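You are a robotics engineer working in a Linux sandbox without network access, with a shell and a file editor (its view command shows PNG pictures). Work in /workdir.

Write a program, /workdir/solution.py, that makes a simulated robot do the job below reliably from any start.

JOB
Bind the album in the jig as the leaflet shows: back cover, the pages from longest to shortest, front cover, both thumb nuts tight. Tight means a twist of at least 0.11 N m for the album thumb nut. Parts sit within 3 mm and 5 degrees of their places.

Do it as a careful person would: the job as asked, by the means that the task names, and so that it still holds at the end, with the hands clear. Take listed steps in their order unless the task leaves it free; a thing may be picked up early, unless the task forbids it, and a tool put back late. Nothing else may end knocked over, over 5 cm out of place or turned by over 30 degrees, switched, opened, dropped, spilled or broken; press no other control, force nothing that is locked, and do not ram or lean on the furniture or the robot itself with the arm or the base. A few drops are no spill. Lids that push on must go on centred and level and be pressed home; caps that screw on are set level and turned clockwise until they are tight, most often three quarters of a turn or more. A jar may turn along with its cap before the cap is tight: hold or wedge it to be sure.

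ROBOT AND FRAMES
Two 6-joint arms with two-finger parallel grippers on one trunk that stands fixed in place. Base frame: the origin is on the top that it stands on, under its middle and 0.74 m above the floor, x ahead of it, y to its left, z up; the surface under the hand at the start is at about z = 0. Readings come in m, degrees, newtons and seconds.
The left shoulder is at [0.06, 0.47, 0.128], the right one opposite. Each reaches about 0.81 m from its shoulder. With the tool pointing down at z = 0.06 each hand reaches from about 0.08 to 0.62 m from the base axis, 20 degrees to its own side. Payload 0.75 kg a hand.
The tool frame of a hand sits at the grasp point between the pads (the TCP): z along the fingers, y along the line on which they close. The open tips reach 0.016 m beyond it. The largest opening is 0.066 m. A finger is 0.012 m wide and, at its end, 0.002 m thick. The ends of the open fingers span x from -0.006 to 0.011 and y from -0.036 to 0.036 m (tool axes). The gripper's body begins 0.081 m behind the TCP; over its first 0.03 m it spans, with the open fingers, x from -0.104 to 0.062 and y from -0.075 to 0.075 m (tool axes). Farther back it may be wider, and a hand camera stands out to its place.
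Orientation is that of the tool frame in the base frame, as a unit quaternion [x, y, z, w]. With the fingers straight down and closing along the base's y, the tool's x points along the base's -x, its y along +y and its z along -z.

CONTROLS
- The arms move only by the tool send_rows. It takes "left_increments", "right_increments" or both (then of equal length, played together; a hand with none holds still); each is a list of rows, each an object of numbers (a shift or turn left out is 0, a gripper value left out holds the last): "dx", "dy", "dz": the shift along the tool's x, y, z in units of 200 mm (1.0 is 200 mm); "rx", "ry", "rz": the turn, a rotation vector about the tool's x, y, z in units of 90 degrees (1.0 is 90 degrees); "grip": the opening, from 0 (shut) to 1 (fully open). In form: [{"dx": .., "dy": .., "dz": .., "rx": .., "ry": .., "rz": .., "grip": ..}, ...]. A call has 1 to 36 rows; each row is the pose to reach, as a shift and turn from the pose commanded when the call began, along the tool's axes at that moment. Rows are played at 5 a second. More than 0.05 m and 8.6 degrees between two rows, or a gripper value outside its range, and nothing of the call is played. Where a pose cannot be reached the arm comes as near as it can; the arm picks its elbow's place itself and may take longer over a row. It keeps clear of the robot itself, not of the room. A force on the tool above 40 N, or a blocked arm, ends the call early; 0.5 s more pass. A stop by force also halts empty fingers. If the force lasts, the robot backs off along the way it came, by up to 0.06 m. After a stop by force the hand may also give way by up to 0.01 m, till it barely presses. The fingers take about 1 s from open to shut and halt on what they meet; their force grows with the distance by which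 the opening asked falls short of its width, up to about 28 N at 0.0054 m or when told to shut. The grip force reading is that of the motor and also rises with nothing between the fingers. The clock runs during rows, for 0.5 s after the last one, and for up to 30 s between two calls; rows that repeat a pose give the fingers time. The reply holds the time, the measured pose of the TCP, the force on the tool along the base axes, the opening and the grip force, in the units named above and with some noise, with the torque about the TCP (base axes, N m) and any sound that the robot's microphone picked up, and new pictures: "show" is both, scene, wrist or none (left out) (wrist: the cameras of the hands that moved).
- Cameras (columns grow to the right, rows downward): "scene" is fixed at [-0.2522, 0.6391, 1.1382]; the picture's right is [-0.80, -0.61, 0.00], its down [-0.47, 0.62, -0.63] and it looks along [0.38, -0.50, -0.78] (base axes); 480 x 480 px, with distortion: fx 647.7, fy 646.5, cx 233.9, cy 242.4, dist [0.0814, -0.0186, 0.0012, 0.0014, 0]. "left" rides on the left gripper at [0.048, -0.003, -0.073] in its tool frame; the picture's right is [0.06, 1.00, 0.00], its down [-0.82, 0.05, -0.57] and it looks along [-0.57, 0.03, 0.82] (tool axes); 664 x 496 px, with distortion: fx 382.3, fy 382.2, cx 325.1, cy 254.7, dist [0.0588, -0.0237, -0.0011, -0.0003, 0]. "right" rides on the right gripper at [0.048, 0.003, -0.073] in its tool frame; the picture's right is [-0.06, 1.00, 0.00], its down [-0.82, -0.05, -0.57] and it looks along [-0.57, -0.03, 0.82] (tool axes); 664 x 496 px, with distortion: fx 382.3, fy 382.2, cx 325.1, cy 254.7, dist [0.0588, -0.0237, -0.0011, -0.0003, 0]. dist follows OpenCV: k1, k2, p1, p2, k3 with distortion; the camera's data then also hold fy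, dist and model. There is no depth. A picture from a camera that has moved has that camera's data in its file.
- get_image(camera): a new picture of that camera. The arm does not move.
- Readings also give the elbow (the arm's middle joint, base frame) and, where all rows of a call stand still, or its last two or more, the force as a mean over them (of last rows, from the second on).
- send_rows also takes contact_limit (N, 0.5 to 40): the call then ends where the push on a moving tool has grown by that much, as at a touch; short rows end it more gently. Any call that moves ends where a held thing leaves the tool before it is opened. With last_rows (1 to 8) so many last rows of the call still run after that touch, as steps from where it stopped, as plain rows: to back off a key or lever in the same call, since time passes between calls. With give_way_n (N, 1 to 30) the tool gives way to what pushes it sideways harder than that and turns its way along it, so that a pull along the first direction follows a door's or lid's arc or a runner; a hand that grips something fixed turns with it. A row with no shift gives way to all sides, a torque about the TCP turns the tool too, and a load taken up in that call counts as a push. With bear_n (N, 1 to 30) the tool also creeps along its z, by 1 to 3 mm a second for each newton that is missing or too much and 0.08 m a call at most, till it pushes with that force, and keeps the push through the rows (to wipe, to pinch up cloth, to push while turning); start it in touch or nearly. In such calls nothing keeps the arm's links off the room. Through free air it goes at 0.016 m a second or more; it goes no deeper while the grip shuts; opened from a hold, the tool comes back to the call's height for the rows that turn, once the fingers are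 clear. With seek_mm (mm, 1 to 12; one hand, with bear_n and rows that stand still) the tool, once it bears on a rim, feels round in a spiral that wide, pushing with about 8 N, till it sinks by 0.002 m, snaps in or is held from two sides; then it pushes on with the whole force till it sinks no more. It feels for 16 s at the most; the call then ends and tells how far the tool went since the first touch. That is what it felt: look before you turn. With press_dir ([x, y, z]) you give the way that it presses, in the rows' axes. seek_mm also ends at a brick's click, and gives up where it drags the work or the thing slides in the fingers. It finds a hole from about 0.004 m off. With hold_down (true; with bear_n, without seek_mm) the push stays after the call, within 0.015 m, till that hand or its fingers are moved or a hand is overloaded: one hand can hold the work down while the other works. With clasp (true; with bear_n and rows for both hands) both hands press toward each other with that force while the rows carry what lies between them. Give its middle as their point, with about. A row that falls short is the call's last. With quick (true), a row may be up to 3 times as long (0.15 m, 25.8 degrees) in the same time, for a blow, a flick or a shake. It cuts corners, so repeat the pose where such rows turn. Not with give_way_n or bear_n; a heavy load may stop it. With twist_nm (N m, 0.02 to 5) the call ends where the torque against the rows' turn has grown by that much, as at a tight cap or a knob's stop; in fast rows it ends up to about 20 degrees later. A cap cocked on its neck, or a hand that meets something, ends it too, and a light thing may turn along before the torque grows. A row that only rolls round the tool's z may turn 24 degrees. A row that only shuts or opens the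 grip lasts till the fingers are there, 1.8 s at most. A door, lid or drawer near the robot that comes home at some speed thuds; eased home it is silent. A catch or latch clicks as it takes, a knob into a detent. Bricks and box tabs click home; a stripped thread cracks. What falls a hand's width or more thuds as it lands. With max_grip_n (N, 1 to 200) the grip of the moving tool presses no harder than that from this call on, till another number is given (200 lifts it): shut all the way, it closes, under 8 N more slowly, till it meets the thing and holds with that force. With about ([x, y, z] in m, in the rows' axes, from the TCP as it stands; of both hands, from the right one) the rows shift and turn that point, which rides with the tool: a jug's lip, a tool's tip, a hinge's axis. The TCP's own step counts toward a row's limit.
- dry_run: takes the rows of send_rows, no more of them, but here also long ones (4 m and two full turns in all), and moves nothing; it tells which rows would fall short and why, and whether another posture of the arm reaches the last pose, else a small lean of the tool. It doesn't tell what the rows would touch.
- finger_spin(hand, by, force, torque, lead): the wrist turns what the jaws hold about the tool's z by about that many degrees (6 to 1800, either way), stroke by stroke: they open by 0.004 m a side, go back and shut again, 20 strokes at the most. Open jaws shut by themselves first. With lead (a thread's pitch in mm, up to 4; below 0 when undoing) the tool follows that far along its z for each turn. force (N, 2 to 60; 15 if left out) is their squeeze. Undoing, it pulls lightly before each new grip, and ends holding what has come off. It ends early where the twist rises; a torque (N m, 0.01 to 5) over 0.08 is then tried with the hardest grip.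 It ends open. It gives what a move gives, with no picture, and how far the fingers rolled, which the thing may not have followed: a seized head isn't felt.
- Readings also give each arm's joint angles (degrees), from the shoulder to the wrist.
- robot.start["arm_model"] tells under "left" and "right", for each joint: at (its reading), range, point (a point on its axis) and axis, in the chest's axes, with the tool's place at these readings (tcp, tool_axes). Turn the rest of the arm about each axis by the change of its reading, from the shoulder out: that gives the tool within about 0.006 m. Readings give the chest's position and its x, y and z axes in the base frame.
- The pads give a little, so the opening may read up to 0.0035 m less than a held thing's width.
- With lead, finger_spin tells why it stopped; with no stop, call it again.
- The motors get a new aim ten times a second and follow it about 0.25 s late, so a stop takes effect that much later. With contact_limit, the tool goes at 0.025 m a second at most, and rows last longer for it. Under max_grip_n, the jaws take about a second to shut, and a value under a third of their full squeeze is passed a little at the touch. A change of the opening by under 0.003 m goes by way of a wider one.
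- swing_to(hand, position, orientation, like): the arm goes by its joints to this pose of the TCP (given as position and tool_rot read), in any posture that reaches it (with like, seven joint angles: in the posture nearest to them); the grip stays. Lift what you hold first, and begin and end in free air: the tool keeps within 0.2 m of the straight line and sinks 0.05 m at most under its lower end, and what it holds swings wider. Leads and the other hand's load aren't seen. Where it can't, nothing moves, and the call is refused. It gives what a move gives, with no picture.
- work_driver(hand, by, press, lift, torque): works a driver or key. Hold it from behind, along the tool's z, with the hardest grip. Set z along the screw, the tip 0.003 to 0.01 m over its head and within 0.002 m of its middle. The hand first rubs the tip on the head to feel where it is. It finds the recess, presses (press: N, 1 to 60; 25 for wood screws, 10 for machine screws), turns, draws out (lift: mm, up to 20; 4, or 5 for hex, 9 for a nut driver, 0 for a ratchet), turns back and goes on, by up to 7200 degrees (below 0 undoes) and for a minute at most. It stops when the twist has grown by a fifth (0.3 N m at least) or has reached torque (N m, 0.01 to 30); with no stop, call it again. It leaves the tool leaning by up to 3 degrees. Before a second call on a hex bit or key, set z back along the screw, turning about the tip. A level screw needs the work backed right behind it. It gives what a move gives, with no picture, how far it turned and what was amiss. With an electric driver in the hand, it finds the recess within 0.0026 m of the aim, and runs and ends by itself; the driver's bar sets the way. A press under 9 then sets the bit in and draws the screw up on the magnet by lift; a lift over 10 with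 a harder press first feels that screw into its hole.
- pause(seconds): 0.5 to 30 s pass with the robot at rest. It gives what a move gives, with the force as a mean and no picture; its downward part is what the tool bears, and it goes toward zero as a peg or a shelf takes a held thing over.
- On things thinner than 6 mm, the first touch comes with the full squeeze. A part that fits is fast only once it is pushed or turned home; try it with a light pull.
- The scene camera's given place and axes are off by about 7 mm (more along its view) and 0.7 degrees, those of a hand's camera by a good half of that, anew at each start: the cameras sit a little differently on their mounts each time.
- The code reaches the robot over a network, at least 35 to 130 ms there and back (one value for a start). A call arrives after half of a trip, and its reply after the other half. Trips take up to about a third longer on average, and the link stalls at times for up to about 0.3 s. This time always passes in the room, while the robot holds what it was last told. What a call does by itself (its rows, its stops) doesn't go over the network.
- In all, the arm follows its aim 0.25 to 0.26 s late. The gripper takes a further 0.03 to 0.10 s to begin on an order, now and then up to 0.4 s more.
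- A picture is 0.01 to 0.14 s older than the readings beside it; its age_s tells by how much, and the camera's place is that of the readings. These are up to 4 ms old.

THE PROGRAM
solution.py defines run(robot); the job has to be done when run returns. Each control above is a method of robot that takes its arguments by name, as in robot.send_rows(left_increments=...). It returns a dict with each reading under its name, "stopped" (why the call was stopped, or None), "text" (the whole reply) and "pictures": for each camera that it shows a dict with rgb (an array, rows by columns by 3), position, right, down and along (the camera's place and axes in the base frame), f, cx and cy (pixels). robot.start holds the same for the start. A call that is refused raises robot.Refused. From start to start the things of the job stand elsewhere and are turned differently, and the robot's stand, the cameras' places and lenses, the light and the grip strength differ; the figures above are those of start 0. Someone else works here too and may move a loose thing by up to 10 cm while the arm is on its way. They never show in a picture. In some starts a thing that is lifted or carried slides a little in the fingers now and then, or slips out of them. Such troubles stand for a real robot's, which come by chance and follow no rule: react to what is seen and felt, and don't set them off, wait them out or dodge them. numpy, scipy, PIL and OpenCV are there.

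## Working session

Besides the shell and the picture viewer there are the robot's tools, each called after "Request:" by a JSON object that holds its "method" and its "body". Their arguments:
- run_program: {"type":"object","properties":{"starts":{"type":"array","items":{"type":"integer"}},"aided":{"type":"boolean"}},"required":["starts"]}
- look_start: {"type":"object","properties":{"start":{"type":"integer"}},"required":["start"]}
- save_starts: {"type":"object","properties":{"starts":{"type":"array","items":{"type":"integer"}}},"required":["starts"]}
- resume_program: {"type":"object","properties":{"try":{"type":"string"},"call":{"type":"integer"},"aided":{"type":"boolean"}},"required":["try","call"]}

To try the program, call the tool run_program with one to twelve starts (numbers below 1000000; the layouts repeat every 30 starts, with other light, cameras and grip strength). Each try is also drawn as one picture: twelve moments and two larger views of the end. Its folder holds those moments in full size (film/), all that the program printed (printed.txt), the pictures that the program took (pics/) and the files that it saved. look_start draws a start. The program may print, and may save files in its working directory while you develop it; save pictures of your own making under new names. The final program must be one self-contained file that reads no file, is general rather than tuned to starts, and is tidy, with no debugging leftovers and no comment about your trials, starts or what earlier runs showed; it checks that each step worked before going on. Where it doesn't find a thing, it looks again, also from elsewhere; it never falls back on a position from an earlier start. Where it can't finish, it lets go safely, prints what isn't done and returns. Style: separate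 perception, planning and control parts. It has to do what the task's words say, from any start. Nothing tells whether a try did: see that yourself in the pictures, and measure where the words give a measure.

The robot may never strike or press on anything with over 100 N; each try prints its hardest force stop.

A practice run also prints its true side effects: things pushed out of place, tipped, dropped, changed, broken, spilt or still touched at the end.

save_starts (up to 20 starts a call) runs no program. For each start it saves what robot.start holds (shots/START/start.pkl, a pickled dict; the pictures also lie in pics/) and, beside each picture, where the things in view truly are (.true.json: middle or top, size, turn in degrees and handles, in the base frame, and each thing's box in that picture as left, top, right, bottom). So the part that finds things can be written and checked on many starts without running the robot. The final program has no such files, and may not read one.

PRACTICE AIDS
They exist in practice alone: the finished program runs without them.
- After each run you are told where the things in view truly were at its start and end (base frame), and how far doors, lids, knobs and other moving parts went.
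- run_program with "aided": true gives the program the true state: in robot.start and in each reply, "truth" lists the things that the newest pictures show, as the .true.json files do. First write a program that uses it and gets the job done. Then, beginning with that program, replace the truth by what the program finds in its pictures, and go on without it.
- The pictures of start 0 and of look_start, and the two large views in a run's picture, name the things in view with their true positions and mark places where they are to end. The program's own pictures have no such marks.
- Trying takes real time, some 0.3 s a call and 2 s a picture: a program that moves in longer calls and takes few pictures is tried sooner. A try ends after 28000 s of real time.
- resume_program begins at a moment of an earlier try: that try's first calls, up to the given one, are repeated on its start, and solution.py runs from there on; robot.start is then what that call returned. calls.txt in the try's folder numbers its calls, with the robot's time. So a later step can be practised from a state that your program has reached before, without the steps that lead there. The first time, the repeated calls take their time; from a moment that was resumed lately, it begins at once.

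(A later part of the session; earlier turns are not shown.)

```bash
cd /workdir && ls && wc -l src/*.py && cat build.sh && cat src/10_geometry.py src/20_things.py
```

```text
__pycache__
build.sh
dev
pics
runs
shots
solution.py
src
start0
tools
view
  128 src/10_geometry.py
  112 src/20_things.py
  330 src/30_perception.py
   93 src/40_calibration.py
  210 src/45_scene.py
  194 src/50_planning.py
  219 src/60_control.py
  364 src/70_job.py
 1650 total
#!/bin/bash
# build.sh [final] | [resume RUN CALL] [extra files]
cd /workdir
if [ "$1" = final ]; then cat src/*.py > solution.py
elif [ "$1" = resume ]; then
  python3 -c "import base64,zlib;print('\n_CALL=$3\n_STATE=%r'%base64.b64encode(zlib.compress(open('runs/$2/state_%04d.pkl'%$3,'rb').read())))" > view/state.py
  shift 3; cat src/*.py view/state.py "$@" dev/debug.py > solution.py
else cat src/*.py "$@" dev/debug.py > solution.py; fi
python3 -m py_compile solution.py && wc -l solution.py
from itertools import product

import cv2
import numpy as np
from scipy.optimize import least_squares
from scipy.spatial import ConvexHull
from scipy.spatial.transform import Rotation

MM = 0.001
DEG = np.pi / 180


# ======================================================================================
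# Geometry: poses are 4 x 4 matrices (or stacks of them), in metres and radians
# ======================================================================================

inv = np.linalg.inv


def pose(rot=np.eye(3), pos=(0, 0, 0)):
    t = np.zeros(np.broadcast_shapes(np.shape(rot)[:-2], np.shape(pos)[:-1]) + (4, 4))
    t[..., :3, :3], t[..., :3, 3], t[..., 3, 3] = rot, pos, 1
    return t


def shift(x=0.0, y=0.0, z=0.0):
    return pose(pos=(x, y, z))


def turn(axis, angle):
    i, j = {"x": (1, 2), "y": (2, 0), "z": (0, 1)}[axis]
    t = np.zeros(np.shape(angle) + (4, 4)) + np.eye(4)
    t[..., i, i] = t[..., j, j] = np.cos(angle)
    t[..., j, i], t[..., i, j] = np.sin(angle), -np.sin(angle)
    return t


def level(x, y, z, heading):
    return shift(x, y, z) @ turn("z", heading)


def step(v):
    """The pose that is shifted by v[:3] and turned by the rotation vector v[3:]."""
    v = np.array(v, float)
    return pose(Rotation.from_rotvec(v[..., 3:]).as_matrix(), v[..., :3])


def unstep(t):
    return np.concatenate([t[..., :3, 3], Rotation.from_matrix(t[..., :3, :3].copy()).as_rotvec()], -1)


def apply(t, points):
    return np.asarray(points, float) @ t[:3, :3].T + t[:3, 3]


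def unit(v):
    return v / (np.linalg.norm(v, axis=-1, keepdims=True) + 1e-12)


def heading_of(t):
    return np.arctan2(t[1, 0], t[0, 0])


def flat(t, z=0.0):
    """The level pose at this height, right under or over a pose."""
    return level(*t[:2, 3], z, heading_of(t))


def raised(t, height):
    return shift(z=height) @ t


def lean_of(t):
    return np.arccos(np.clip(abs(t[2, 2]), 0, 1))


def distance(a, b):
    return np.linalg.norm(a[:3, 3] - b[:3, 3])


def spread(xy, z, tilt, yaw):
    """Standard deviations of a pose, given in millimetres and degrees."""
    return np.array([xy * MM, xy * MM, z * MM, tilt * DEG, tilt * DEG, yaw * DEG])


def hand_pose(x, y, z, heading, pitch=0.0):
    """Fingers down, the camera facing along the heading; a pitch swings the fingers that way."""
    return level(x, y, z, heading) @ turn("y", np.pi - pitch)


class Kinematics:
    """Closed-form model of one arm, with the link lengths and joint senses of its arm_model."""

    JOINTS = [0, 1, 3, 4, 5, 6]

    def __init__(self, model, chest):
        at = np.array(model["at"])[self.JOINTS] * DEG
        points = np.array(model["point"])[self.JOINTS] + chest
        axes = np.array(model["axis"])[self.JOINTS]
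        tcp = np.array(model["tcp"]) + chest
        for k in range(6):
            back = shift(*points[k]) @ step(np.r_[0, 0, 0, -at[k] * unit(axes[k])]) @ shift(*-points[k])
            points[k + 1:], tcp = apply(back, points[k + 1:]), apply(back, tcp)
            axes[k + 1:] = axes[k + 1:] @ back[:3, :3].T
        self.sense = np.sign(axes[range(6), [2, 1, 1, 2, 1, 2]])
        self.limits = np.array(model["range"])[self.JOINTS].T * DEG
        self.shoulder = points[1]
        self.upper = np.hypot(*(points[2] - points[1])[[0, 2]])
        self.crook = np.arctan2(*(points[2] - points[1])[[0, 2]])
        self.fore = np.linalg.norm(points[4] - points[2])
        self.hand = np.linalg.norm(tcp - points[4])

    def forward(self, q):
        a = (q * self.sense).T
        return (shift(*self.shoulder) @ turn("z", a[0]) @ turn("y", a[1] + self.crook) @ shift(z=self.upper)
                @ turn("y", a[2] - self.crook) @ shift(z=self.fore)
                @ turn("z", a[3]) @ turn("y", a[4]) @ turn("z", a[5]) @ shift(z=self.hand))

    def inverse(self, t):
        """The elbow-up joint angles of a pose; beyond the arm's length, those of the stretched arm."""
        x, y, z = np.moveaxis(t[..., :3, 3] - self.hand * t[..., :3, 2] - self.shoulder, -1, 0)
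        stretch = (x ** 2 + y ** 2 + z ** 2 - self.upper ** 2 - self.fore ** 2) / (2 * self.upper * self.fore)
        swing, bend = np.arctan2(y, x), np.arccos(np.clip(stretch, -1, 1))
        lift = (np.arctan2(np.hypot(x, y), z) - self.crook
                - np.arctan2(self.fore * np.sin(bend), self.upper + self.fore * np.cos(bend)))
        r = np.moveaxis(turn("y", -lift - bend - self.crook) @ turn("z", -swing) @ t, (-2, -1), (0, 1))
        wrist = [np.arctan2(r[1, 2], r[0, 2]), np.arccos(np.clip(r[2, 2], -1, 1)), np.arctan2(r[2, 1], -r[2, 0])]
        return np.stack([swing, lift, bend + self.crook] + wrist, -1) * self.sense


# ======================================================================================
# The things of the job. Each has its origin in the middle of its underside.
# ======================================================================================

SHEETS = [("back cover", "brown", 176 * MM), ("purple page", "purple", 168 * MM), ("blue page", "blue", 158 * MM),
          ("green page", "green", 148 * MM), ("yellow page", "gold", 138 * MM), ("orange page", "orange", 128 * MM),
          ("red page", "red", 118 * MM), ("front cover", "cream", 108 * MM)]
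SHEET_WIDTH, PAGE_THICKNESS, BACK_THICKNESS = 56 * MM, 3 * MM, 4.5 * MM
HOLES_FROM_END, HOLES_FROM_MIDDLE, HOLE_RADIUS = (24 * MM, 84 * MM), 19 * MM, 3.85 * MM
POST_RADIUS, THREAD_START, POST_TOP, THREAD_PITCH = 3 * MM, 23 * MM, 35 * MM, 1 * MM
NUT_RADIUS, NUT_HEIGHT, NUT_FACE, NUT_BORE = 10.6 * MM, 14 * MM, 10 * MM, 3.26 * MM
BED_WIDTH, BED_TOP, RAIL_TOP, BOARD_TOP = 38 * MM, 22.2 * MM, 16 * MM, 6 * MM


class Solid:
    """A convex body of one material, or of None where it mirrors what is around it."""

    def __init__(self, material, points):
        self.material, self.points = material, np.array(points, float)
        self.planes = np.unique(ConvexHull(self.points).equations.round(9), axis=0)

    def moved(self, t):
        return Solid(self.material, apply(t, self.points))

    def hit(self, origins, directions):
        """How far along each ray the body begins; infinite where the ray misses it."""
        slope = directions @ self.planes[:, :3].T
        height = origins @ self.planes[:, :3].T + self.planes[:, 3]
        along = -height / np.where(slope == 0, 1e-12, slope)
        enter = np.where(slope < 0, along, -np.inf).max(-1)
        leave = np.where(slope >= 0, along, np.inf).min(-1)
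        return np.where((enter < leave) & (enter > 0), enter, np.inf)


def box(xs, ys, zs):
    return [(x, y, z) for x in xs for y in ys for z in zs]


def circle(x, y, z, radius, count=32):
    angles = np.arange(count) * 2 * np.pi / count
    return np.c_[x + radius * np.cos(angles), y + radius * np.sin(angles), np.full(count, z)]


class Thing:
    """Some solids. While they are found they have a landmark; else their pose is only where they were last.

    Home is where it was last picked up, other than from the album.
    Holes are (x, y, z, radius) in the top face; a negative radius stands for the outer rim of a round face.
    The seat is the height at which it lies in the finished album. Once it is the album's top, it
    carries the rest of the album under it, and the posts (x, y) are where they come through it."""

    def __init__(self, name, solids, holes=(), seat=0.0, is_round=False):
        self.name, self.solids, self.holes = name, list(solids), list(holes)
        self.seat, self.is_round = seat, is_round
        self.under, self.posts = [], np.zeros((0, 2))
        self.landmark, self.last_pose, self.home = None, None, None

    @property
    def pose(self):
        return self.landmark.pose if self.landmark else self.last_pose

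    def lose(self):
        self.landmark, self.last_pose = None, self.pose

    def corners(self):
        return np.vstack([solid.points for solid in self.solids + self.under])


def binding_points(sheet):
    """The middles (x, y) of a sheet's two holes or posts, the one near its flush end first."""
    return np.array([(sheet.solids[0].points[:, 0].min() + x, HOLES_FROM_MIDDLE) for x in HOLES_FROM_END])


def make_post():
    foot, thread, neck = (circle(0, 0, z, POST_RADIUS, 16) for z in (BACK_THICKNESS, THREAD_START, POST_TOP - 3 * MM))
    tip = circle(0, 0, POST_TOP, POST_RADIUS / 2, 16)
    return Thing("post", [Solid(None, np.vstack([foot, thread])), Solid("gold", np.vstack([thread, neck, tip]))])


def make_sheet(number, name, material, length):
    thickness = PAGE_THICKNESS if number else BACK_THICKNESS
    plate = box((-length / 2, length / 2), (-SHEET_WIDTH / 2, SHEET_WIDTH / 2), (0, thickness))
    sheet = Thing(name, [Solid(material, plate)], seat=BED_TOP + BACK_THICKNESS + number * PAGE_THICKNESS - thickness)
    if number:
        sheet.holes = [(x, y, thickness, HOLE_RADIUS) for x, y in binding_points(sheet)]
    else:
        sheet.posts = binding_points(sheet)
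        sheet.solids += [solid.moved(shift(x, y)) for x, y in sheet.posts for solid in make_post().solids]
    return sheet


def make_nut(name):
    rings = ((0, NUT_FACE - 0.5 * MM), (2 * MM, NUT_RADIUS), (NUT_HEIGHT - 1 * MM, NUT_RADIUS), (NUT_HEIGHT, NUT_FACE))
    body = Solid("gold", np.vstack([circle(0, 0, z, radius) for z, radius in rings]))
    seat = BED_TOP + BACK_THICKNESS + (len(SHEETS) - 1) * PAGE_THICKNESS
    return Thing(name, [body], [(0, 0, NUT_HEIGHT, NUT_BORE), (0, 0, NUT_HEIGHT, -NUT_FACE)], seat, is_round=True)


def make_jig():
    def wood(*boxes):
        return Solid("wood", np.vstack([box(*spans) for spans in boxes]) * MM)

    solids = [wood([(-88, 88), (-BED_WIDTH / 2 / MM, BED_WIDTH / 2 / MM), (10.2, BED_TOP / MM)])]
    for e in (-1, 1):
        solids.append(wood([(89.1 * e, 97.2 * e), (-36.1, 36.1), (10.2, 25.9)],
                           [(90.2 * e, 97.2 * e), (-36.1, 36.1), [27]]))
        for s in (-1, 1):
            solids.append(wood([(76.4 * e, 89.1 * e), (28.9 * s, 36.1 * s), (10.2, 25.9)],
                               [(76.4 * e, 89.1 * e), (30 * s, 36.1 * s), [27]]))
    return Thing("jig", solids)
```

```bash
cd /workdir && cat src/30_perception.py
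```

```text
# ======================================================================================
# Perception: materials by colour, things by their shape, poses by their outlines
# ======================================================================================

# The two ends of each material's range of tints (warmth, purpleness), after white balance.
TINTS = {"grey": ((-0.05, 0.0), (0.03, 0.0)), "cream": ((0.13, -0.04), (0.19, -0.04)),
         "brown": ((0.40, 0.025), (0.55, 0.025)), "wood": ((0.38, -0.05), (0.55, -0.075)),
         "purple": ((-0.08, 0.30), (-0.12, 0.44)), "blue": ((-0.45, 0.04), (-0.68, 0.0)),
         "green": ((-0.08, -0.35), (-0.18, -0.48)), "gold": ((0.60, -0.17), (1.25, -0.54)),
         "orange": ((0.92, -0.06), (1.30, -0.22)), "red": ((0.68, 0.36), (0.97, 0.56))}
UNSEEN = -1
NUMBERS = {None: UNSEEN, **{name: k for k, name in enumerate(TINTS)}}

# A finger's outline in the tool frame, y counted from its pad: back edge, tip, front edge.
FINGER = np.array([(14.45, 13.6, -10.35), (8.4, 0.8, 19.4), (8.1, 0, 17.05), (-0.9, -0.1, 16.8),
                   (-17.9, 4.6, -30.35)]) * MM


def tint_of(rgb):
    r, g, b = np.moveaxis(np.log(rgb + 4.0), -1, 0)
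    return np.stack([(r - b) / np.sqrt(2), (r + b - 2 * g) / np.sqrt(6)], -1)


def tint_table():
    """The nearest material for every tint, in steps of 0.01 from -2."""
    grid = np.stack(np.meshgrid(*[np.arange(400) * 0.01 - 2] * 2, indexing="ij"), -1) * (1, 2)
    gaps = []
    for a, b in np.array(list(TINTS.values())) * (1, 2):
        along = np.clip((grid - a) @ (b - a) / ((b - a) @ (b - a)), 0, 1)
        gaps.append(np.linalg.norm(grid - a - along[..., None] * (b - a), axis=-1))
    return np.argmin(gaps, 0).astype(np.int16)


TINT_TABLE = tint_table()


def finger_outline(gap, side):
    return (FINGER + (0, gap / 2, 0)) * (1, side, 1)


class View:
    """One picture of a hand's camera, without its distortion."""

    def __init__(self, picture):
        self.lens = np.array([[picture["f"], 0, picture["cx"]], [0, picture["fy"], picture["cy"]], [0, 0, 1]])
        self.rgb = cv2.undistort(picture["rgb"], self.lens, np.array(picture["dist"])).astype(np.float32)
        frame = np.pad(np.full(np.array(self.rgb.shape[:2]) - 8, 255, np.uint8), 4)
        self.border = cv2.undistort(frame, self.lens, np.array(picture["dist"])) < 255
        self.labels = None

    def white(self):
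        """The tint and the brightness of the bare table."""
        tint, light = tint_of(self.rgb), self.rgb.mean(-1)
        plain = (np.linalg.norm(tint, axis=-1) < 0.25) & (light > 50)
        plain &= light > np.median(light[plain])
        return np.r_[np.median(tint[plain], 0), np.median(light[plain])]

    def sort_materials(self, white, tool, gap):
        """Gives each pixel its material, but for the fingers; tool is their pose in the camera's frame."""
        smooth = cv2.GaussianBlur(self.rgb, (0, 0), 0.7)
        cell = np.clip((tint_of(smooth) - white[:2] + 2.005) * 100, 0, 399).astype(int)
        labels = TINT_TABLE[cell[..., 0], cell[..., 1]]
        grey, cream = NUMBERS["grey"], NUMBERS["cream"]
        light = smooth.mean(-1) / white[2]
        labels[(labels == cream) & (light < 0.35) | (smooth.max(-1) < 0.16 * white[2])] = grey
        labels[(labels == grey) & (light > 1.4)] = cream
        hidden = self.border.astype(np.uint8)
        for side in (-1, 1):
            p = self.project(apply(tool, finger_outline(gap, side)))
            far = [p[3] + 900 * unit(p[4] - p[3]), p[1] + 900 * unit(p[0] - p[1])]
            edge = np.vstack([p[1:4], far]).round().astype(np.int32)
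            cv2.fillPoly(hidden, [edge], 1)
            cv2.polylines(hidden, [edge], True, 1, 7)
        self.labels = np.where(hidden, UNSEEN, labels).astype(np.int16)

    def project(self, points):
        pixels = points @ self.lens.T
        return pixels[..., :2] / np.maximum(pixels[..., 2:], 1e-4)

    def rays(self, pixels):
        return np.concatenate([pixels, np.ones_like(pixels[..., :1])], -1) @ inv(self.lens).T

    def colours_at(self, pixels):
        return cv2.remap(self.rgb, pixels.astype(np.float32), None, cv2.INTER_LINEAR)

    def labels_at(self, pixels):
        column, row = np.moveaxis(np.clip(pixels.round(), 0, np.array(self.labels.shape[::-1]) - 1).astype(int), -1, 0)
        return self.labels[row, column]


def cast(placed, origins, directions):
    """Depth, material and number of the first thing that each ray meets; placed lists (thing, pose)."""
    depth = np.full(np.broadcast_shapes(np.shape(origins), np.shape(directions))[:-1], np.inf)
    material, owner = np.zeros(depth.shape, int), np.full(depth.shape, -1)
    for number, (thing, at) in enumerate(placed):
        start, way = apply(inv(at), origins), directions @ at[:3, :3]
        for solid in thing.solids + thing.under:
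            along = solid.hit(start, way)
            first = along < depth
            depth[first], material[first], owner[first] = along[first], NUMBERS[solid.material], number
    return depth, material, owner


def silhouette(view, solid, at):
    """Points along the edge of a solid as the camera sees it, and the way that the edge runs there."""
    p = apply(at, solid.points)
    near = 10 * MM
    front, behind = p[p[:, 2] > near], p[p[:, 2] <= near]
    if len(front) < 3:
        return np.zeros((0, 3)), np.zeros((0, 3))
    a, b = front[:, None], behind[None]
    p = np.vstack([front, (a + (b - a) * (near - a[..., 2:]) / (b[..., 2:] - a[..., 2:])).reshape(-1, 3)])
    hull = p[cv2.convexHull(view.project(p).astype(np.float32), returnPoints=False)[:, 0]]
    points, ways = [], []
    for a, b in zip(hull, np.roll(hull, -1, 0)):
        count = max(1, int(np.linalg.norm(b - a) / max(1.5 * MM, (a[2] + b[2]) / 150)))
        points += [a + (b - a) * (k + 0.5) / count for k in range(count)]
        ways += [unit(b - a)] * count
    return np.array(points), np.array(ways)


def edge_normals(view, points, ways):
    pixels = view.project(points)
    along = unit(view.project(points + 0.1 * MM * ways) - pixels)
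    return pixels, np.c_[along[:, 1], -along[:, 0]]


def outline(view, thing, at, others):
    """Where the thing should stand out from another material: points, pixels, normals, material and slack.

    A narrow side face may be as light as the top or as dark as the shade below it. There the edge is
    expected half way up the side, with more slack. A nut's knurled side has more slack too."""
    parts = [silhouette(view, solid, at) + (solid,) for solid in thing.solids if solid.material]
    points = np.vstack([p for p, _, _ in parts])
    material, top = np.vstack([np.tile((NUMBERS[solid.material], solid.points[:, 2].max()), (len(p), 1))
                               for p, _, solid in parts]).T
    pixels, normals = edge_normals(view, points, np.vstack([w for _, w, _ in parts]))
    sides = pixels + np.array([-0.3, -2.5, 0.3, 2.5])[:, None, None] * normals
    depth, seen, owner = cast([(thing, at)] + others, np.zeros(3), view.rays(sides))
    keep = ((owner[:2] == 0) & (seen[:2] == material) & (seen[2:] != material) & (seen[2:] != UNSEEN)).all(0)
    keep &= (abs(depth[0] - points[:, 2]) < 4 * MM) & (view.labels_at(sides) != UNSEEN).all(0)
    points = apply(inv(at), points)
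    side = ((pixels - view.project(apply(at, np.c_[points[:, :2], top]))) * normals).sum(1)
    side[(side < 0) | (side > 6) | thing.is_round] = 0
    points[:, 2] += np.where(side > 0, top - points[:, 2], 0) / 2
    pixels = view.project(apply(at, points))
    slack = np.hypot(1, side + thing.is_round * 0.6 * MM * view.lens[0, 0] / at[2, 3])
    return points[keep], pixels[keep], normals[keep], material[keep], slack[keep]


def profiles(pixels, normals, reach):
    """Three lines of pixels across each edge, in half-pixel steps."""
    across = np.arange(-reach, reach + 0.1, 0.5)
    lines = pixels[:, None] + normals[:, None] * across[:, None]
    return across, [lines + k * normals[:, None, ::-1] * (1, -1) for k in (-1, 0, 1)]


def slopes_of(view, lines):
    colours = sum(view.colours_at(line) for line in lines) / len(lines)
    return np.gradient(colours, axis=1)


def peak_near(across, strength, middle, half_width):
    window = np.clip(middle[:, None] + np.arange(-half_width, half_width + 1), 0, len(across) - 1)
    weight = np.take_along_axis(np.maximum(strength, 0), window, 1) ** 3 + 1e-9
    return (weight * across[window]).sum(1) / weight.sum(1)


def find_edges(view, pixels, normals, material, reach):
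    """How far out along each normal the material ends, and whether it clearly does."""
    across, lines = profiles(pixels, normals, reach + 3)
    labels = np.array([view.labels_at(line) for line in lines])
    own = (labels == material[:, None]).mean(0)
    foreign = ((labels != material[:, None]) & (labels != UNSEEN)).mean(0)
    inside, outside = [np.cumsum(np.c_[np.zeros(len(pixels)), share], 1) for share in (own, foreign)]
    k = np.arange(6, len(across) - 6)
    clear = (inside[:, k - 1] - inside[:, k - 6] + outside[:, k + 7] - outside[:, k + 2]) / 5 - 1
    best = np.argmax(clear - 0.1 * abs(across[k]) / reach, 1)
    strength = np.linalg.norm(slopes_of(view, lines), axis=-1)
    window = k[best][:, None] + np.arange(-4, 5)
    steepest = k[best] - 4 + np.take_along_axis(strength, window, 1).argmax(1)
    return peak_near(across, strength, steepest, 3), clear.max(1) > 0.5


def find_rims(view, thing, at, others, reach):
    """The rims of a thing's top face: points, pixels found, normals and slack. Brass may be light or dark."""
    counts = [16 if hole[3] > 0 else 48 for hole in thing.holes]
    local = np.vstack([circle(*hole, count) for hole, count in zip(thing.holes, counts)])
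    ways = np.vstack([np.roll(circle(0, 0, 0, 1, count), -count // 4, 0) for count in counts]) @ at[:3, :3].T
    points = apply(at, local)
    pixels, normals = edge_normals(view, points, ways)
    across, lines = profiles(pixels, normals, reach + 1.5)
    darkening = -slopes_of(view, lines).sum(-1)
    if thing.is_round:
        darkening = abs(darkening)
    steepest = 3 + darkening[:, 3:-3].argmax(1)
    keep = (darkening.max(1) > 8) & (view.labels_at(lines[1]) != UNSEEN).all(1)
    keep &= cast(others, np.zeros(3), view.rays(pixels))[0] > points[:, 2] - 1 * MM
    found = pixels + normals * peak_near(across, darkening, steepest, 3)[:, None]
    return local[keep], found[keep], normals[keep], np.full(keep.sum(), 0.6 if thing.is_round else 1.3)


def pose_slopes(view, at, points, normals):
    """How each point moves along its normal when the thing takes a small step in its own frame."""
    seen = apply(at, points)
    pixels = view.project(seen)
    pull = (np.c_[normals, -(normals * pixels).sum(1)] @ view.lens / seen[:, 2:]) @ at[:3, :3]
    return pixels, np.c_[pull, np.cross(points, pull)]


class Fit:
    """A thing's pose in the camera's frame, drawn from an expected pose onto its outline in the picture."""

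    EDGE_ERROR, INDEPENDENT_EDGES = 0.35, 20

    def __init__(self, view, thing, expected, doubt, others=(), reaches=(12, 6, 3, 2)):
        self.at, self.share, self.count, self.in_view = expected, 0.0, 0, 0
        for reach in reaches:
            points, pixels, normals, material, slack = outline(view, thing, self.at, list(others))
            self.in_view = self.in_view or len(points)
            if len(points) < 12:
                self.share, self.count = 0.0, 0
                return
            offsets, clear = find_edges(view, pixels, normals, material, reach + 1)
            edges = [a[clear] for a in (points, pixels + normals * offsets[:, None], normals, slack)]
            if reach <= 3 and thing.holes:
                rims = find_rims(view, thing, self.at, list(others), reach)
                edges = [np.concatenate(pair) for pair in zip(edges, rims)]
            errors = self.draw(view, expected, doubt, *edges, max(0.6, reach / 4))
            judged = errors if thing.is_round else errors[:clear.sum()]
            self.count = int((abs(judged) < 1.5).sum())
            self.share = self.count / (len(judged) + (~clear).sum())

    def draw(self, view, expected, doubt, points, found, normals, slack, scale):
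        weight = 1 / ((self.EDGE_ERROR * slack) ** 2 * max(1, len(points) / self.INDEPENDENT_EDGES))
        for loosen in (4, 3, 2, 1.5, 1, 1):
            pixels, slopes = pose_slopes(view, self.at, points, normals)
            errors = ((found - pixels) * normals).sum(1)
            weighted = slopes.T * weight / (1 + (errors / (scale * loosen * slack)) ** 2) ** 2
            self.information, self.pull = weighted @ slopes, weighted @ errors
            self.linearised = self.at
            back = unstep(inv(self.at) @ expected) / doubt ** 2
            self.at = self.at @ step(np.linalg.solve(self.information + np.diag(doubt ** -2), self.pull + back))
        self.doubt = np.sqrt(np.diag(inv(self.information + np.diag(doubt ** -2))))
        return errors / slack


def fit_fingers(shots, mount):
    """The camera's place on the hand, from the fingers' dark outlines in (view, gap) pairs."""
    stretches = ((1, 0, 0.05, 0.7), (3, 2, 0.15, 0.85), (4, 3, 0.3, 0.97))
    tool = inv(mount)
    for reach in (30, 20, 8, 4, 3):
        edges = []
        for view, gap in shots:
            for side in (-1, 1):
                p = finger_outline(gap, side)
                points = np.array([p[a] + (p[b] - p[a]) * f for a, b, *span in stretches
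                                   for f in np.linspace(*span, 14)])
                ways = np.repeat([unit(p[b] - p[a]) * side for a, b, *_ in stretches], 14, 0)
                pixels, normals = edge_normals(view, apply(tool, points), ways @ tool[:3, :3].T)
                across, lines = profiles(pixels, normals, reach + 2)
                light = sum(view.colours_at(line) for line in lines).max(-1) / len(lines)
                rise = np.where(light[:, :-4] < 85, light[:, 4:] - light[:, :-4], 0)
                found = pixels + normals * peak_near(across[2:-2], rise, rise.argmax(1), 2)[:, None]
                keep = (rise.max(1) > 25) & ((found > 15) & (found < np.array(view.rgb.shape[1::-1]) - 15)).all(1)
                edges.append((view, points[keep], found[keep], normals[keep]))

        def errors(offset):
            return np.concatenate([((view.project(apply(shift(*offset) @ inv(mount), points)) - found) * normals).sum(1)
                                   for view, points, found, normals in edges] + [offset / (4 * MM)])

        offset = least_squares(errors, (tool - inv(mount))[:3, 3], loss="cauchy", f_scale=max(0.5, reach / 6),
                               x_scale=MM).x
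        tool = shift(*offset) @ inv(mount)
    return inv(tool)


WORK_AREA, MAP_CELL = np.array([(-0.02, -0.66), (0.54, 0.66)]), 2.5 * MM


def map_points(height):
    x, y = np.meshgrid(*[np.arange(low, high, MAP_CELL) for low, high in WORK_AREA.T], indexing="ij")
    return np.stack([x, y, np.full(x.shape, height)], -1)


def search(view, camera, thing, floor, count=2):
    """The level poses at which the thing's shape, seen from above, best matches the picture's materials."""
    radius = np.linalg.norm(thing.corners()[:, :2], axis=1).max() + 8 * MM
    cells = int(radius / MAP_CELL)
    span = np.arange(-cells, cells + 1) * MAP_CELL
    above = np.stack(list(np.meshgrid(span, span, indexing="ij")) + [np.ones((len(span),) * 2)], -1)
    depth, shape, _ = cast([(thing, np.eye(4))], above, np.array([0, 0, -1.0]))
    seen = apply(inv(camera), map_points(floor + 1 - np.median(depth[shape > 0])))
    labels = np.where(seen[..., 2] > 20 * MM, view.labels_at(view.project(seen)), UNSEEN)
    materials = np.unique(shape[shape > 0])
    rows, columns = np.nonzero(cv2.blur(np.isin(labels, materials).astype(np.float32), (4, 4)) > 0.7)
    if len(rows) == 0:
        return []
    top, left = max(0, rows.min() - cells), max(0, columns.min() - cells)
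    labels = labels[top:rows.max() + cells + 1, left:columns.max() + cells + 1]
    border = (cv2.dilate((shape > 0).astype(np.uint8), np.ones((5, 5))) > 0) & (shape == 0)
    layers = [(labels == m, 1.5 * (shape == m) - 1.5 * border) for m in materials]
    layers.append((labels != UNSEEN, -0.5 * (shape > 0)))
    headings = [0] if thing.is_round else np.arange(0, 360 if thing.under else 180, 6)
    scores = []
    for heading in headings:
        spin = cv2.getRotationMatrix2D((cells, cells), heading, 1)
        scores.append(sum(cv2.filter2D(image.astype(np.float32), -1,
                                       cv2.warpAffine(kernel.astype(np.float32), spin, kernel.shape),
                                       borderType=cv2.BORDER_CONSTANT) for image, kernel in layers))
    scores, found = np.array(scores) / (shape > 0).sum(), []
    for _ in range(count):
        k, row, column = np.unravel_index(scores.argmax(), scores.shape)
        if scores[k, row, column] > 0.3:
            x, y = WORK_AREA[0] + MAP_CELL * np.array([top + row, left + column])
            found.append((scores[k, row, column], level(x, y, floor, headings[k] * DEG)))
        scores[:, max(0, row - 8):row + 9, max(0, column - 8):column + 9] = 0
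    return found


def marks_shown(view, sheet, at):
    """How plainly a sheet's holes or posts appear where this pose puts them, from 0 to 1."""
    if sheet.holes:
        points = [circle(x, y, z / 2, radius / 3, 8) for x, y, z, radius in sheet.holes]
        labels = view.labels_at(view.project(apply(at, np.vstack(points))))
        return np.mean((labels != UNSEEN) & (labels != NUMBERS[sheet.solids[0].material]))
    points = [np.linspace((x, y, THREAD_START), (x, y, POST_TOP - 2 * MM), 8) for x, y in sheet.posts]
    return np.mean(view.labels_at(view.project(apply(at, np.vstack(points)))) == NUMBERS["gold"])
```

```bash
cd /workdir && cat src/40_calibration.py src/45_scene.py
```

```text
# ======================================================================================
# Perception: the arms' errors and the things' places, fitted together to all that was seen
# ======================================================================================

class ArmModel:
    """Where an arm's fingers and camera truly are for given joint readings."""

    # Joint offsets, sag of shoulder and elbow, shift of the base, step from the flange to the fingers.
    DOUBT = np.r_[np.array([3, 3, 3, 5, 5, 5, 0.5, 0.5]) * DEG, [2 * MM] * 3, spread(1.5, 1.5, 0.5, 0.5)]

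    def __init__(self, kinematics, mount):
        self.kinematics, self.mount = kinematics, mount
        self.errors = np.zeros(len(self.DOUBT))

    def offsets(self, q, errors):
        angles = q * self.kinematics.sense
        upper, fore = np.sin(angles[..., 1]), np.sin(angles[..., 1] + angles[..., 2])
        sag = np.zeros(q.shape)
        sag[..., 1], sag[..., 2] = errors[6] * (upper + fore), errors[7] * fore
        return errors[:6] + sag

    def tool(self, q, change=0.0):
        errors = self.errors + change
        return shift(*errors[8:11]) @ self.kinematics.forward(q + self.offsets(q, errors)) @ step(errors[11:])

    def camera(self, q, change=0.0):
        return self.tool(q, change) @ self.mount

    def readings_for(self, tool):
        true = self.kinematics.inverse(shift(*-self.errors[8:11]) @ tool @ inv(step(self.errors[11:])))
        return true - self.offsets(true - self.errors[:6], self.errors)


class Landmark:
    """The pose of a thing while it rests. If it lies flat, floor is at what height, within a doubt."""

    def __init__(self, at, floor=None, doubt=0.1 * MM):
        self.pose, self.floor, self.doubt = at, floor, doubt


class Sighting:
    """What one fit tells about a landmark's pose in a camera's frame."""

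    def __init__(self, model, q, landmark, fit):
        self.model, self.q, self.landmark, self.at = model, q, landmark, fit.linearised
        blur = 0.2 + 1.2 * np.linalg.norm(self.at[:3, 3])
        soften = inv(np.eye(6) + fit.information * spread(blur, blur, 0.15, 0.15) ** 2)
        values, vectors = np.linalg.eigh(soften @ fit.information)
        root = np.sqrt(np.maximum(values, 1e-6))
        self.root, self.bias = root[:, None] * vectors.T, vectors.T @ soften @ fit.pull / root
        self.misfit = 0.0


def calibrate(sightings, rounds=3):
    """Refines the arms' errors and the landmarks' poses by robust Gauss-Newton steps."""
    models = list({id(s.model): s.model for s in sightings}.values())
    landmarks = list({id(s.landmark): s.landmark for s in sightings}.values())
    size = len(ArmModel.DOUBT)
    first = size * len(models)
    for _ in range(rounds):
        normal = np.diag(np.r_[np.zeros(first), np.tile(spread(50, 50, 10, 10) ** -2, len(landmarks))])
        pull = np.zeros(len(normal))
        for m, model in enumerate(models):
            own = np.arange(m * size, (m + 1) * size)
            normal[own, own] += ArmModel.DOUBT ** -2
            pull[own] -= model.errors / ArmModel.DOUBT ** 2
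            group = [s for s in sightings if s.model is model]
            q, seen, poses = [np.array(a) for a in zip(*[(s.q, s.at, s.landmark.pose) for s in group])]
            gaps = np.stack([unstep(inv(model.camera(q, change[:size]) @ seen) @ poses @ step(change[size:]))
                             for change in 1e-7 * np.eye(size + 7, size + 6, -1)], -1)
            for s, gap in zip(group, gaps):
                error = s.root @ gap[:, 0] - s.bias
                s.misfit = np.linalg.norm(error)
                slopes = s.root @ (gap[:, 1:] - gap[:, :1]) / 1e-7
                columns = np.r_[own, first + 6 * landmarks.index(s.landmark) + np.arange(6)]
                weight = 1 / np.hypot(1, s.misfit / 3)
                normal[np.ix_(columns, columns)] += weight * slopes.T @ slopes
                pull[columns] -= weight * slopes.T @ error
        for k, landmark in enumerate(landmarks):
            if landmark.floor is not None:
                columns = first + 6 * k + np.arange(6)
                up, height = landmark.pose[2, :3], landmark.pose[2, 3]
                slopes = np.array([[*up, 0, 0, 0], [0, 0, 0, up[2], 0, -up[0]], [0, 0, 0, 0, up[2], -up[1]]])
                weighted = slopes.T / np.array([landmark.doubt, 0.05 * DEG, 0.05 * DEG]) ** 2
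                normal[np.ix_(columns, columns)] += weighted @ slopes
                pull[columns] -= weighted @ (height - landmark.floor, up[1], -up[0])
        change = np.linalg.solve(normal, pull)
        for m, model in enumerate(models):
            model.errors = model.errors + change[m * size:(m + 1) * size]
        for k, landmark in enumerate(landmarks):
            landmark.pose = landmark.pose @ step(change[first + 6 * k:first + 6 * k + 6])


class Shot:
    """A picture, with the arm and the joint readings at which it was taken."""

    def __init__(self, model, q, view):
        self.model, self.q, self.view = model, q, view

    def camera(self):
        return self.model.camera(self.q)


class Scene:
    """What is known of the things. The album is known by its top: first the jig, then the sheet put in last."""

    def __init__(self):
        self.sheets = [make_sheet(number, *sheet) for number, sheet in enumerate(SHEETS)]
        self.nuts = [make_nut("first thumb nut"), make_nut("second thumb nut")]
        self.album = make_jig()
        self.things = [self.album] + self.sheets + self.nuts
        self.sightings = []
        self.held, self.held_at = None, None
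        self.on_post = {}           # for each nut that sits on a post, the number of that post

    def placed(self, thing):
        """The other things that rest somewhere, with their poses."""
        return [(other, other.pose) for other in self.things if other is not thing and other.landmark]

    def around(self, shot, thing):
        """The other things and their poses in the camera's frame."""
        to_camera = inv(shot.camera())
        placed = [(other, to_camera @ at) for other, at in self.placed(thing)]
        if self.held and self.held is not thing:
            placed.append((self.held, inv(shot.model.mount) @ self.held_at))
        return placed

    def candidates(self, shot, thing, floor, doubt):
        """The fits that a search of the picture leads to, as (score, fit), the best first."""
        def lies_as_before(at):
            return thing.pose is not None and (abs(unstep(inv(thing.pose) @ at)) < spread(10, 20, 15, 8)).all()

        camera, found = shot.camera(), []
        others = self.around(shot, thing)
        two_ways = thing in self.sheets and not thing.under
        for score, rough in search(shot.view, camera, thing, floor, 4 if thing.is_round else 2):
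            fits = [Fit(shot.view, thing, inv(camera) @ rough @ turn("z", flip), doubt, others, (20, 12, 6, 3, 2))
                    for flip in ((0, np.pi) if two_ways else (0,))]
            fit, marks = fits[0], 1
            if two_ways:
                shown = [(marks_shown(shot.view, thing, fit.at) + lies_as_before(camera @ fit.at) / 3) * fit.share
                         for fit in fits]
                fit, marks = fits[int(np.argmax(shown))], abs(shown[0] - shown[1])
            if score > 0.45 and marks > 0.2 and fit.share > 0.72 and fit.count > 60:
                found.append((score + fit.share, fit))
        return sorted(found, key=lambda pair: -pair[0])

    def first_sight(self, shots):
        """Finds the jig and the sheets while the arms' errors are still unknown, and so calibrates the arms."""
        landmarks = []
        for thing in [self.album] + self.sheets:
            floor = 0.0 if thing is self.album else RAIL_TOP
            found = [(score, shot, fit) for shot in shots
                     for score, fit in self.candidates(shot, thing, floor, spread(10, 20, 6, 6))[:1]]
            if not found:
                continue
            _, shot, fit = max(found, key=lambda entry: entry[0])
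            landmark = Landmark(shot.camera() @ fit.at, floor)
            landmarks.append((thing, landmark))
            for _, shot, fit in found:
                if thing is self.album and (inv(landmark.pose) @ shot.camera() @ fit.at)[0, 0] < 0:
                    fit = Fit(shot.view, thing, fit.at @ turn("z", np.pi), spread(10, 20, 6, 6), reaches=(3, 2))
                gap = inv(landmark.pose) @ shot.camera() @ fit.at
                if np.linalg.norm(gap[:2, 3]) < 90 * MM and gap[0, 0] > np.cos(25 * DEG):
                    self.sightings.append(Sighting(shot.model, shot.q, landmark, fit))
        if self.sightings:
            calibrate(self.sightings, 12)
            self.sightings = [s for s in self.sightings if s.misfit < 10]
            calibrate(self.sightings)
        for thing, landmark in landmarks:
            if any(s.landmark is landmark for s in self.sightings):
                thing.landmark = landmark

    def found_at(self, shot, thing, fit):
        """Gives the thing a new place, with a floor if it lies flat at the height of one."""
        at = shot.camera() @ fit.at
        floor = min((0.0, BOARD_TOP, RAIL_TOP), key=lambda height: abs(height - at[2, 3]))
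        if thing is self.album:
            thing.landmark = Landmark(at, thing.seat)
        elif thing.is_round:
            thing.landmark = Landmark(at, at[2, 3], 10 * MM)
        else:
            thing.landmark = Landmark(at, floor if abs(floor - at[2, 3]) < 2 * MM and lean_of(at) < 2 * DEG else None)
        self.sightings.append(Sighting(shot.model, shot.q, thing.landmark, fit))

    def find(self, shot, thing):
        """Searches the picture for a thing whose place is not known."""
        if thing is self.album:
            tries = [(thing.seat, spread(6, 2, 1, 6))]
        elif thing.is_round:
            tries = [(BOARD_TOP, spread(6, 3, 1, 1)), (thing.seat, spread(6, 5, 1, 1))]
        else:
            tries = [(10 * MM, spread(8, 10, 6, 6)), (45 * MM, spread(8, 10, 8, 6))]
        for floor, doubt in tries:
            for _, fit in self.candidates(shot, thing, floor, doubt):
                taken = thing.is_round and any(
                    np.linalg.norm(np.cross(unit(fit.at[:3, 3]), at[:3, 3])) < 1.5 * NUT_RADIUS
                    for other, at in self.around(shot, thing) if other.is_round)
                if -5 * MM < (shot.camera() @ fit.at)[2, 3] < 75 * MM and not taken:
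                    self.found_at(shot, thing, fit)
                    calibrate(self.sightings, 2)
                    return True
        return False

    def notice(self, shot, afresh=None):
        """Checks every thing that should be in the picture, and returns those that were seen.

        The place of the thing given as afresh is taken from this picture alone."""
        camera, seen, gone = shot.camera(), [], []
        for thing, at in self.placed(None):
            doubt = spread(4, 2, 1, 3) if thing.landmark.floor is not None else spread(4, 4, 3, 3)
            fit = Fit(shot.view, thing, inv(camera) @ at, doubt, self.around(shot, thing))
            if fit.share > 0.65 and fit.count >= (45 if thing.is_round else 25):
                if thing is afresh:
                    self.found_at(shot, thing, fit)
                else:
                    self.sightings.append(Sighting(shot.model, shot.q, thing.landmark, fit))
                seen.append((thing, fit, self.sightings[-1]))
            elif fit.share < 0.4 and fit.in_view > (25 if thing.is_round else 60):
                gone.append(thing)
        if seen:
            calibrate(self.sightings)
        moved = [entry for entry in seen if entry[2].misfit > 8]
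        for thing, fit, sighting in moved:
            self.sightings.remove(sighting)
            self.found_at(shot, thing, fit)
        if moved:
            calibrate(self.sightings)
        for thing in gone:
            thing.lose()
        seen = [entry[0] for entry in seen] + [thing for thing in gone if self.find(shot, thing)]
        if self.album in seen and len(self.album.posts):
            self.measure_posts(shot)
        return seen

    def measure_posts(self, shot):
        """Corrects where the posts stand within the play of the top sheet's holes."""
        album, post = self.album, make_post()
        top = inv(shot.camera()) @ album.pose
        others = self.around(shot, album) + [(Thing(album.name, album.solids[:1]), top)]
        posts = album.posts.copy()
        for k, (x, y) in enumerate(posts):
            fit = Fit(shot.view, post, top @ shift(x, y, BED_TOP - album.seat), spread(0.8, 0.1, 0.1, 0.1), others,
                      (6, 3, 2))
            if fit.share > 0.7 and fit.count >= 11 and np.linalg.norm(fit.at[:3, 3]) < 200 * MM:
                posts[k] = (inv(top) @ fit.at)[:2, 3]
        self.set_posts(posts, 1.3 * MM)

    def set_posts(self, posts, play):
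        middles = binding_points(self.album)
        off = posts - middles
        self.album.posts = middles + unit(off) * np.minimum(np.linalg.norm(off, axis=1, keepdims=True), play)

    def post_tips(self):
        album = self.album
        return apply(album.pose, [(x, y, BED_TOP + POST_TOP - album.seat) for x, y in album.posts])

    def over_album(self, thing):
        """Whether a thing lies on the album or leans on it."""
        if self.album.pose is None:
            return False
        return distance(flat(thing.pose), flat(self.album.pose)) < 90 * MM and thing.pose[2, 3] > RAIL_TOP + 3 * MM

    def post_under(self, nut):
        """The number of the post that a nut sits on, or None."""
        if nut.landmark:
            off = nut.pose[:3, 3] - self.post_tips()
            for number, (x, y, z) in enumerate(off):
                if np.hypot(x, y) < 4 * MM and z < -2 * MM:
                    return number
        return None

    def check_held(self, shot):
        """Measures how the held thing lies in the fingers; False if it is not seen there."""
        thing = self.held
        expected, others = inv(shot.model.mount) @ self.held_at, self.around(shot, thing)
        for doubt, reaches in ((spread(3, 2, 2, 2), (12, 6, 3, 2)), (spread(8, 5, 8, 5), (45, 30, 20, 12, 6, 3, 2))):
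            fit = Fit(shot.view, thing, expected, doubt, others, reaches)
            if fit.share > 0.7 and fit.count >= 25:
                self.held_at = shot.model.mount @ fit.at
                return True
        return False

    def check_at(self, shot, thing, at):
        """Looks for a thing that was let go at this pose."""
        fit = Fit(shot.view, thing, inv(shot.camera()) @ at, spread(3, 3, 2, 2), self.around(shot, thing),
                  (20, 12, 6, 3, 2))
        if fit.share > 0.72 and fit.count > (45 if thing.is_round else 60):
            self.found_at(shot, thing, fit)
        return thing.landmark is not None

    def put_on_top(self, sheet, place):
        """Makes a sheet that is seen to be seated the album's top; place is where it was meant to lie."""
        old, at = self.album, level(*sheet.pose[:2, 3], sheet.seat, heading_of(sheet.pose))
        sheet.under = [solid.moved(shift(z=-sheet.seat) @ inv(flat(place)) @ flat(old.pose) @ shift(z=old.seat))
                       for solid in old.solids + old.under]
        sheet.landmark.floor = sheet.seat
        self.things.remove(old)
        self.album = sheet
        self.set_posts(apply(inv(at) @ place, np.c_[binding_points(sheet), [0, 0]])[:, :2], 0.5 * MM * bool(sheet.holes))
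        calibrate(self.sightings, 2)
```

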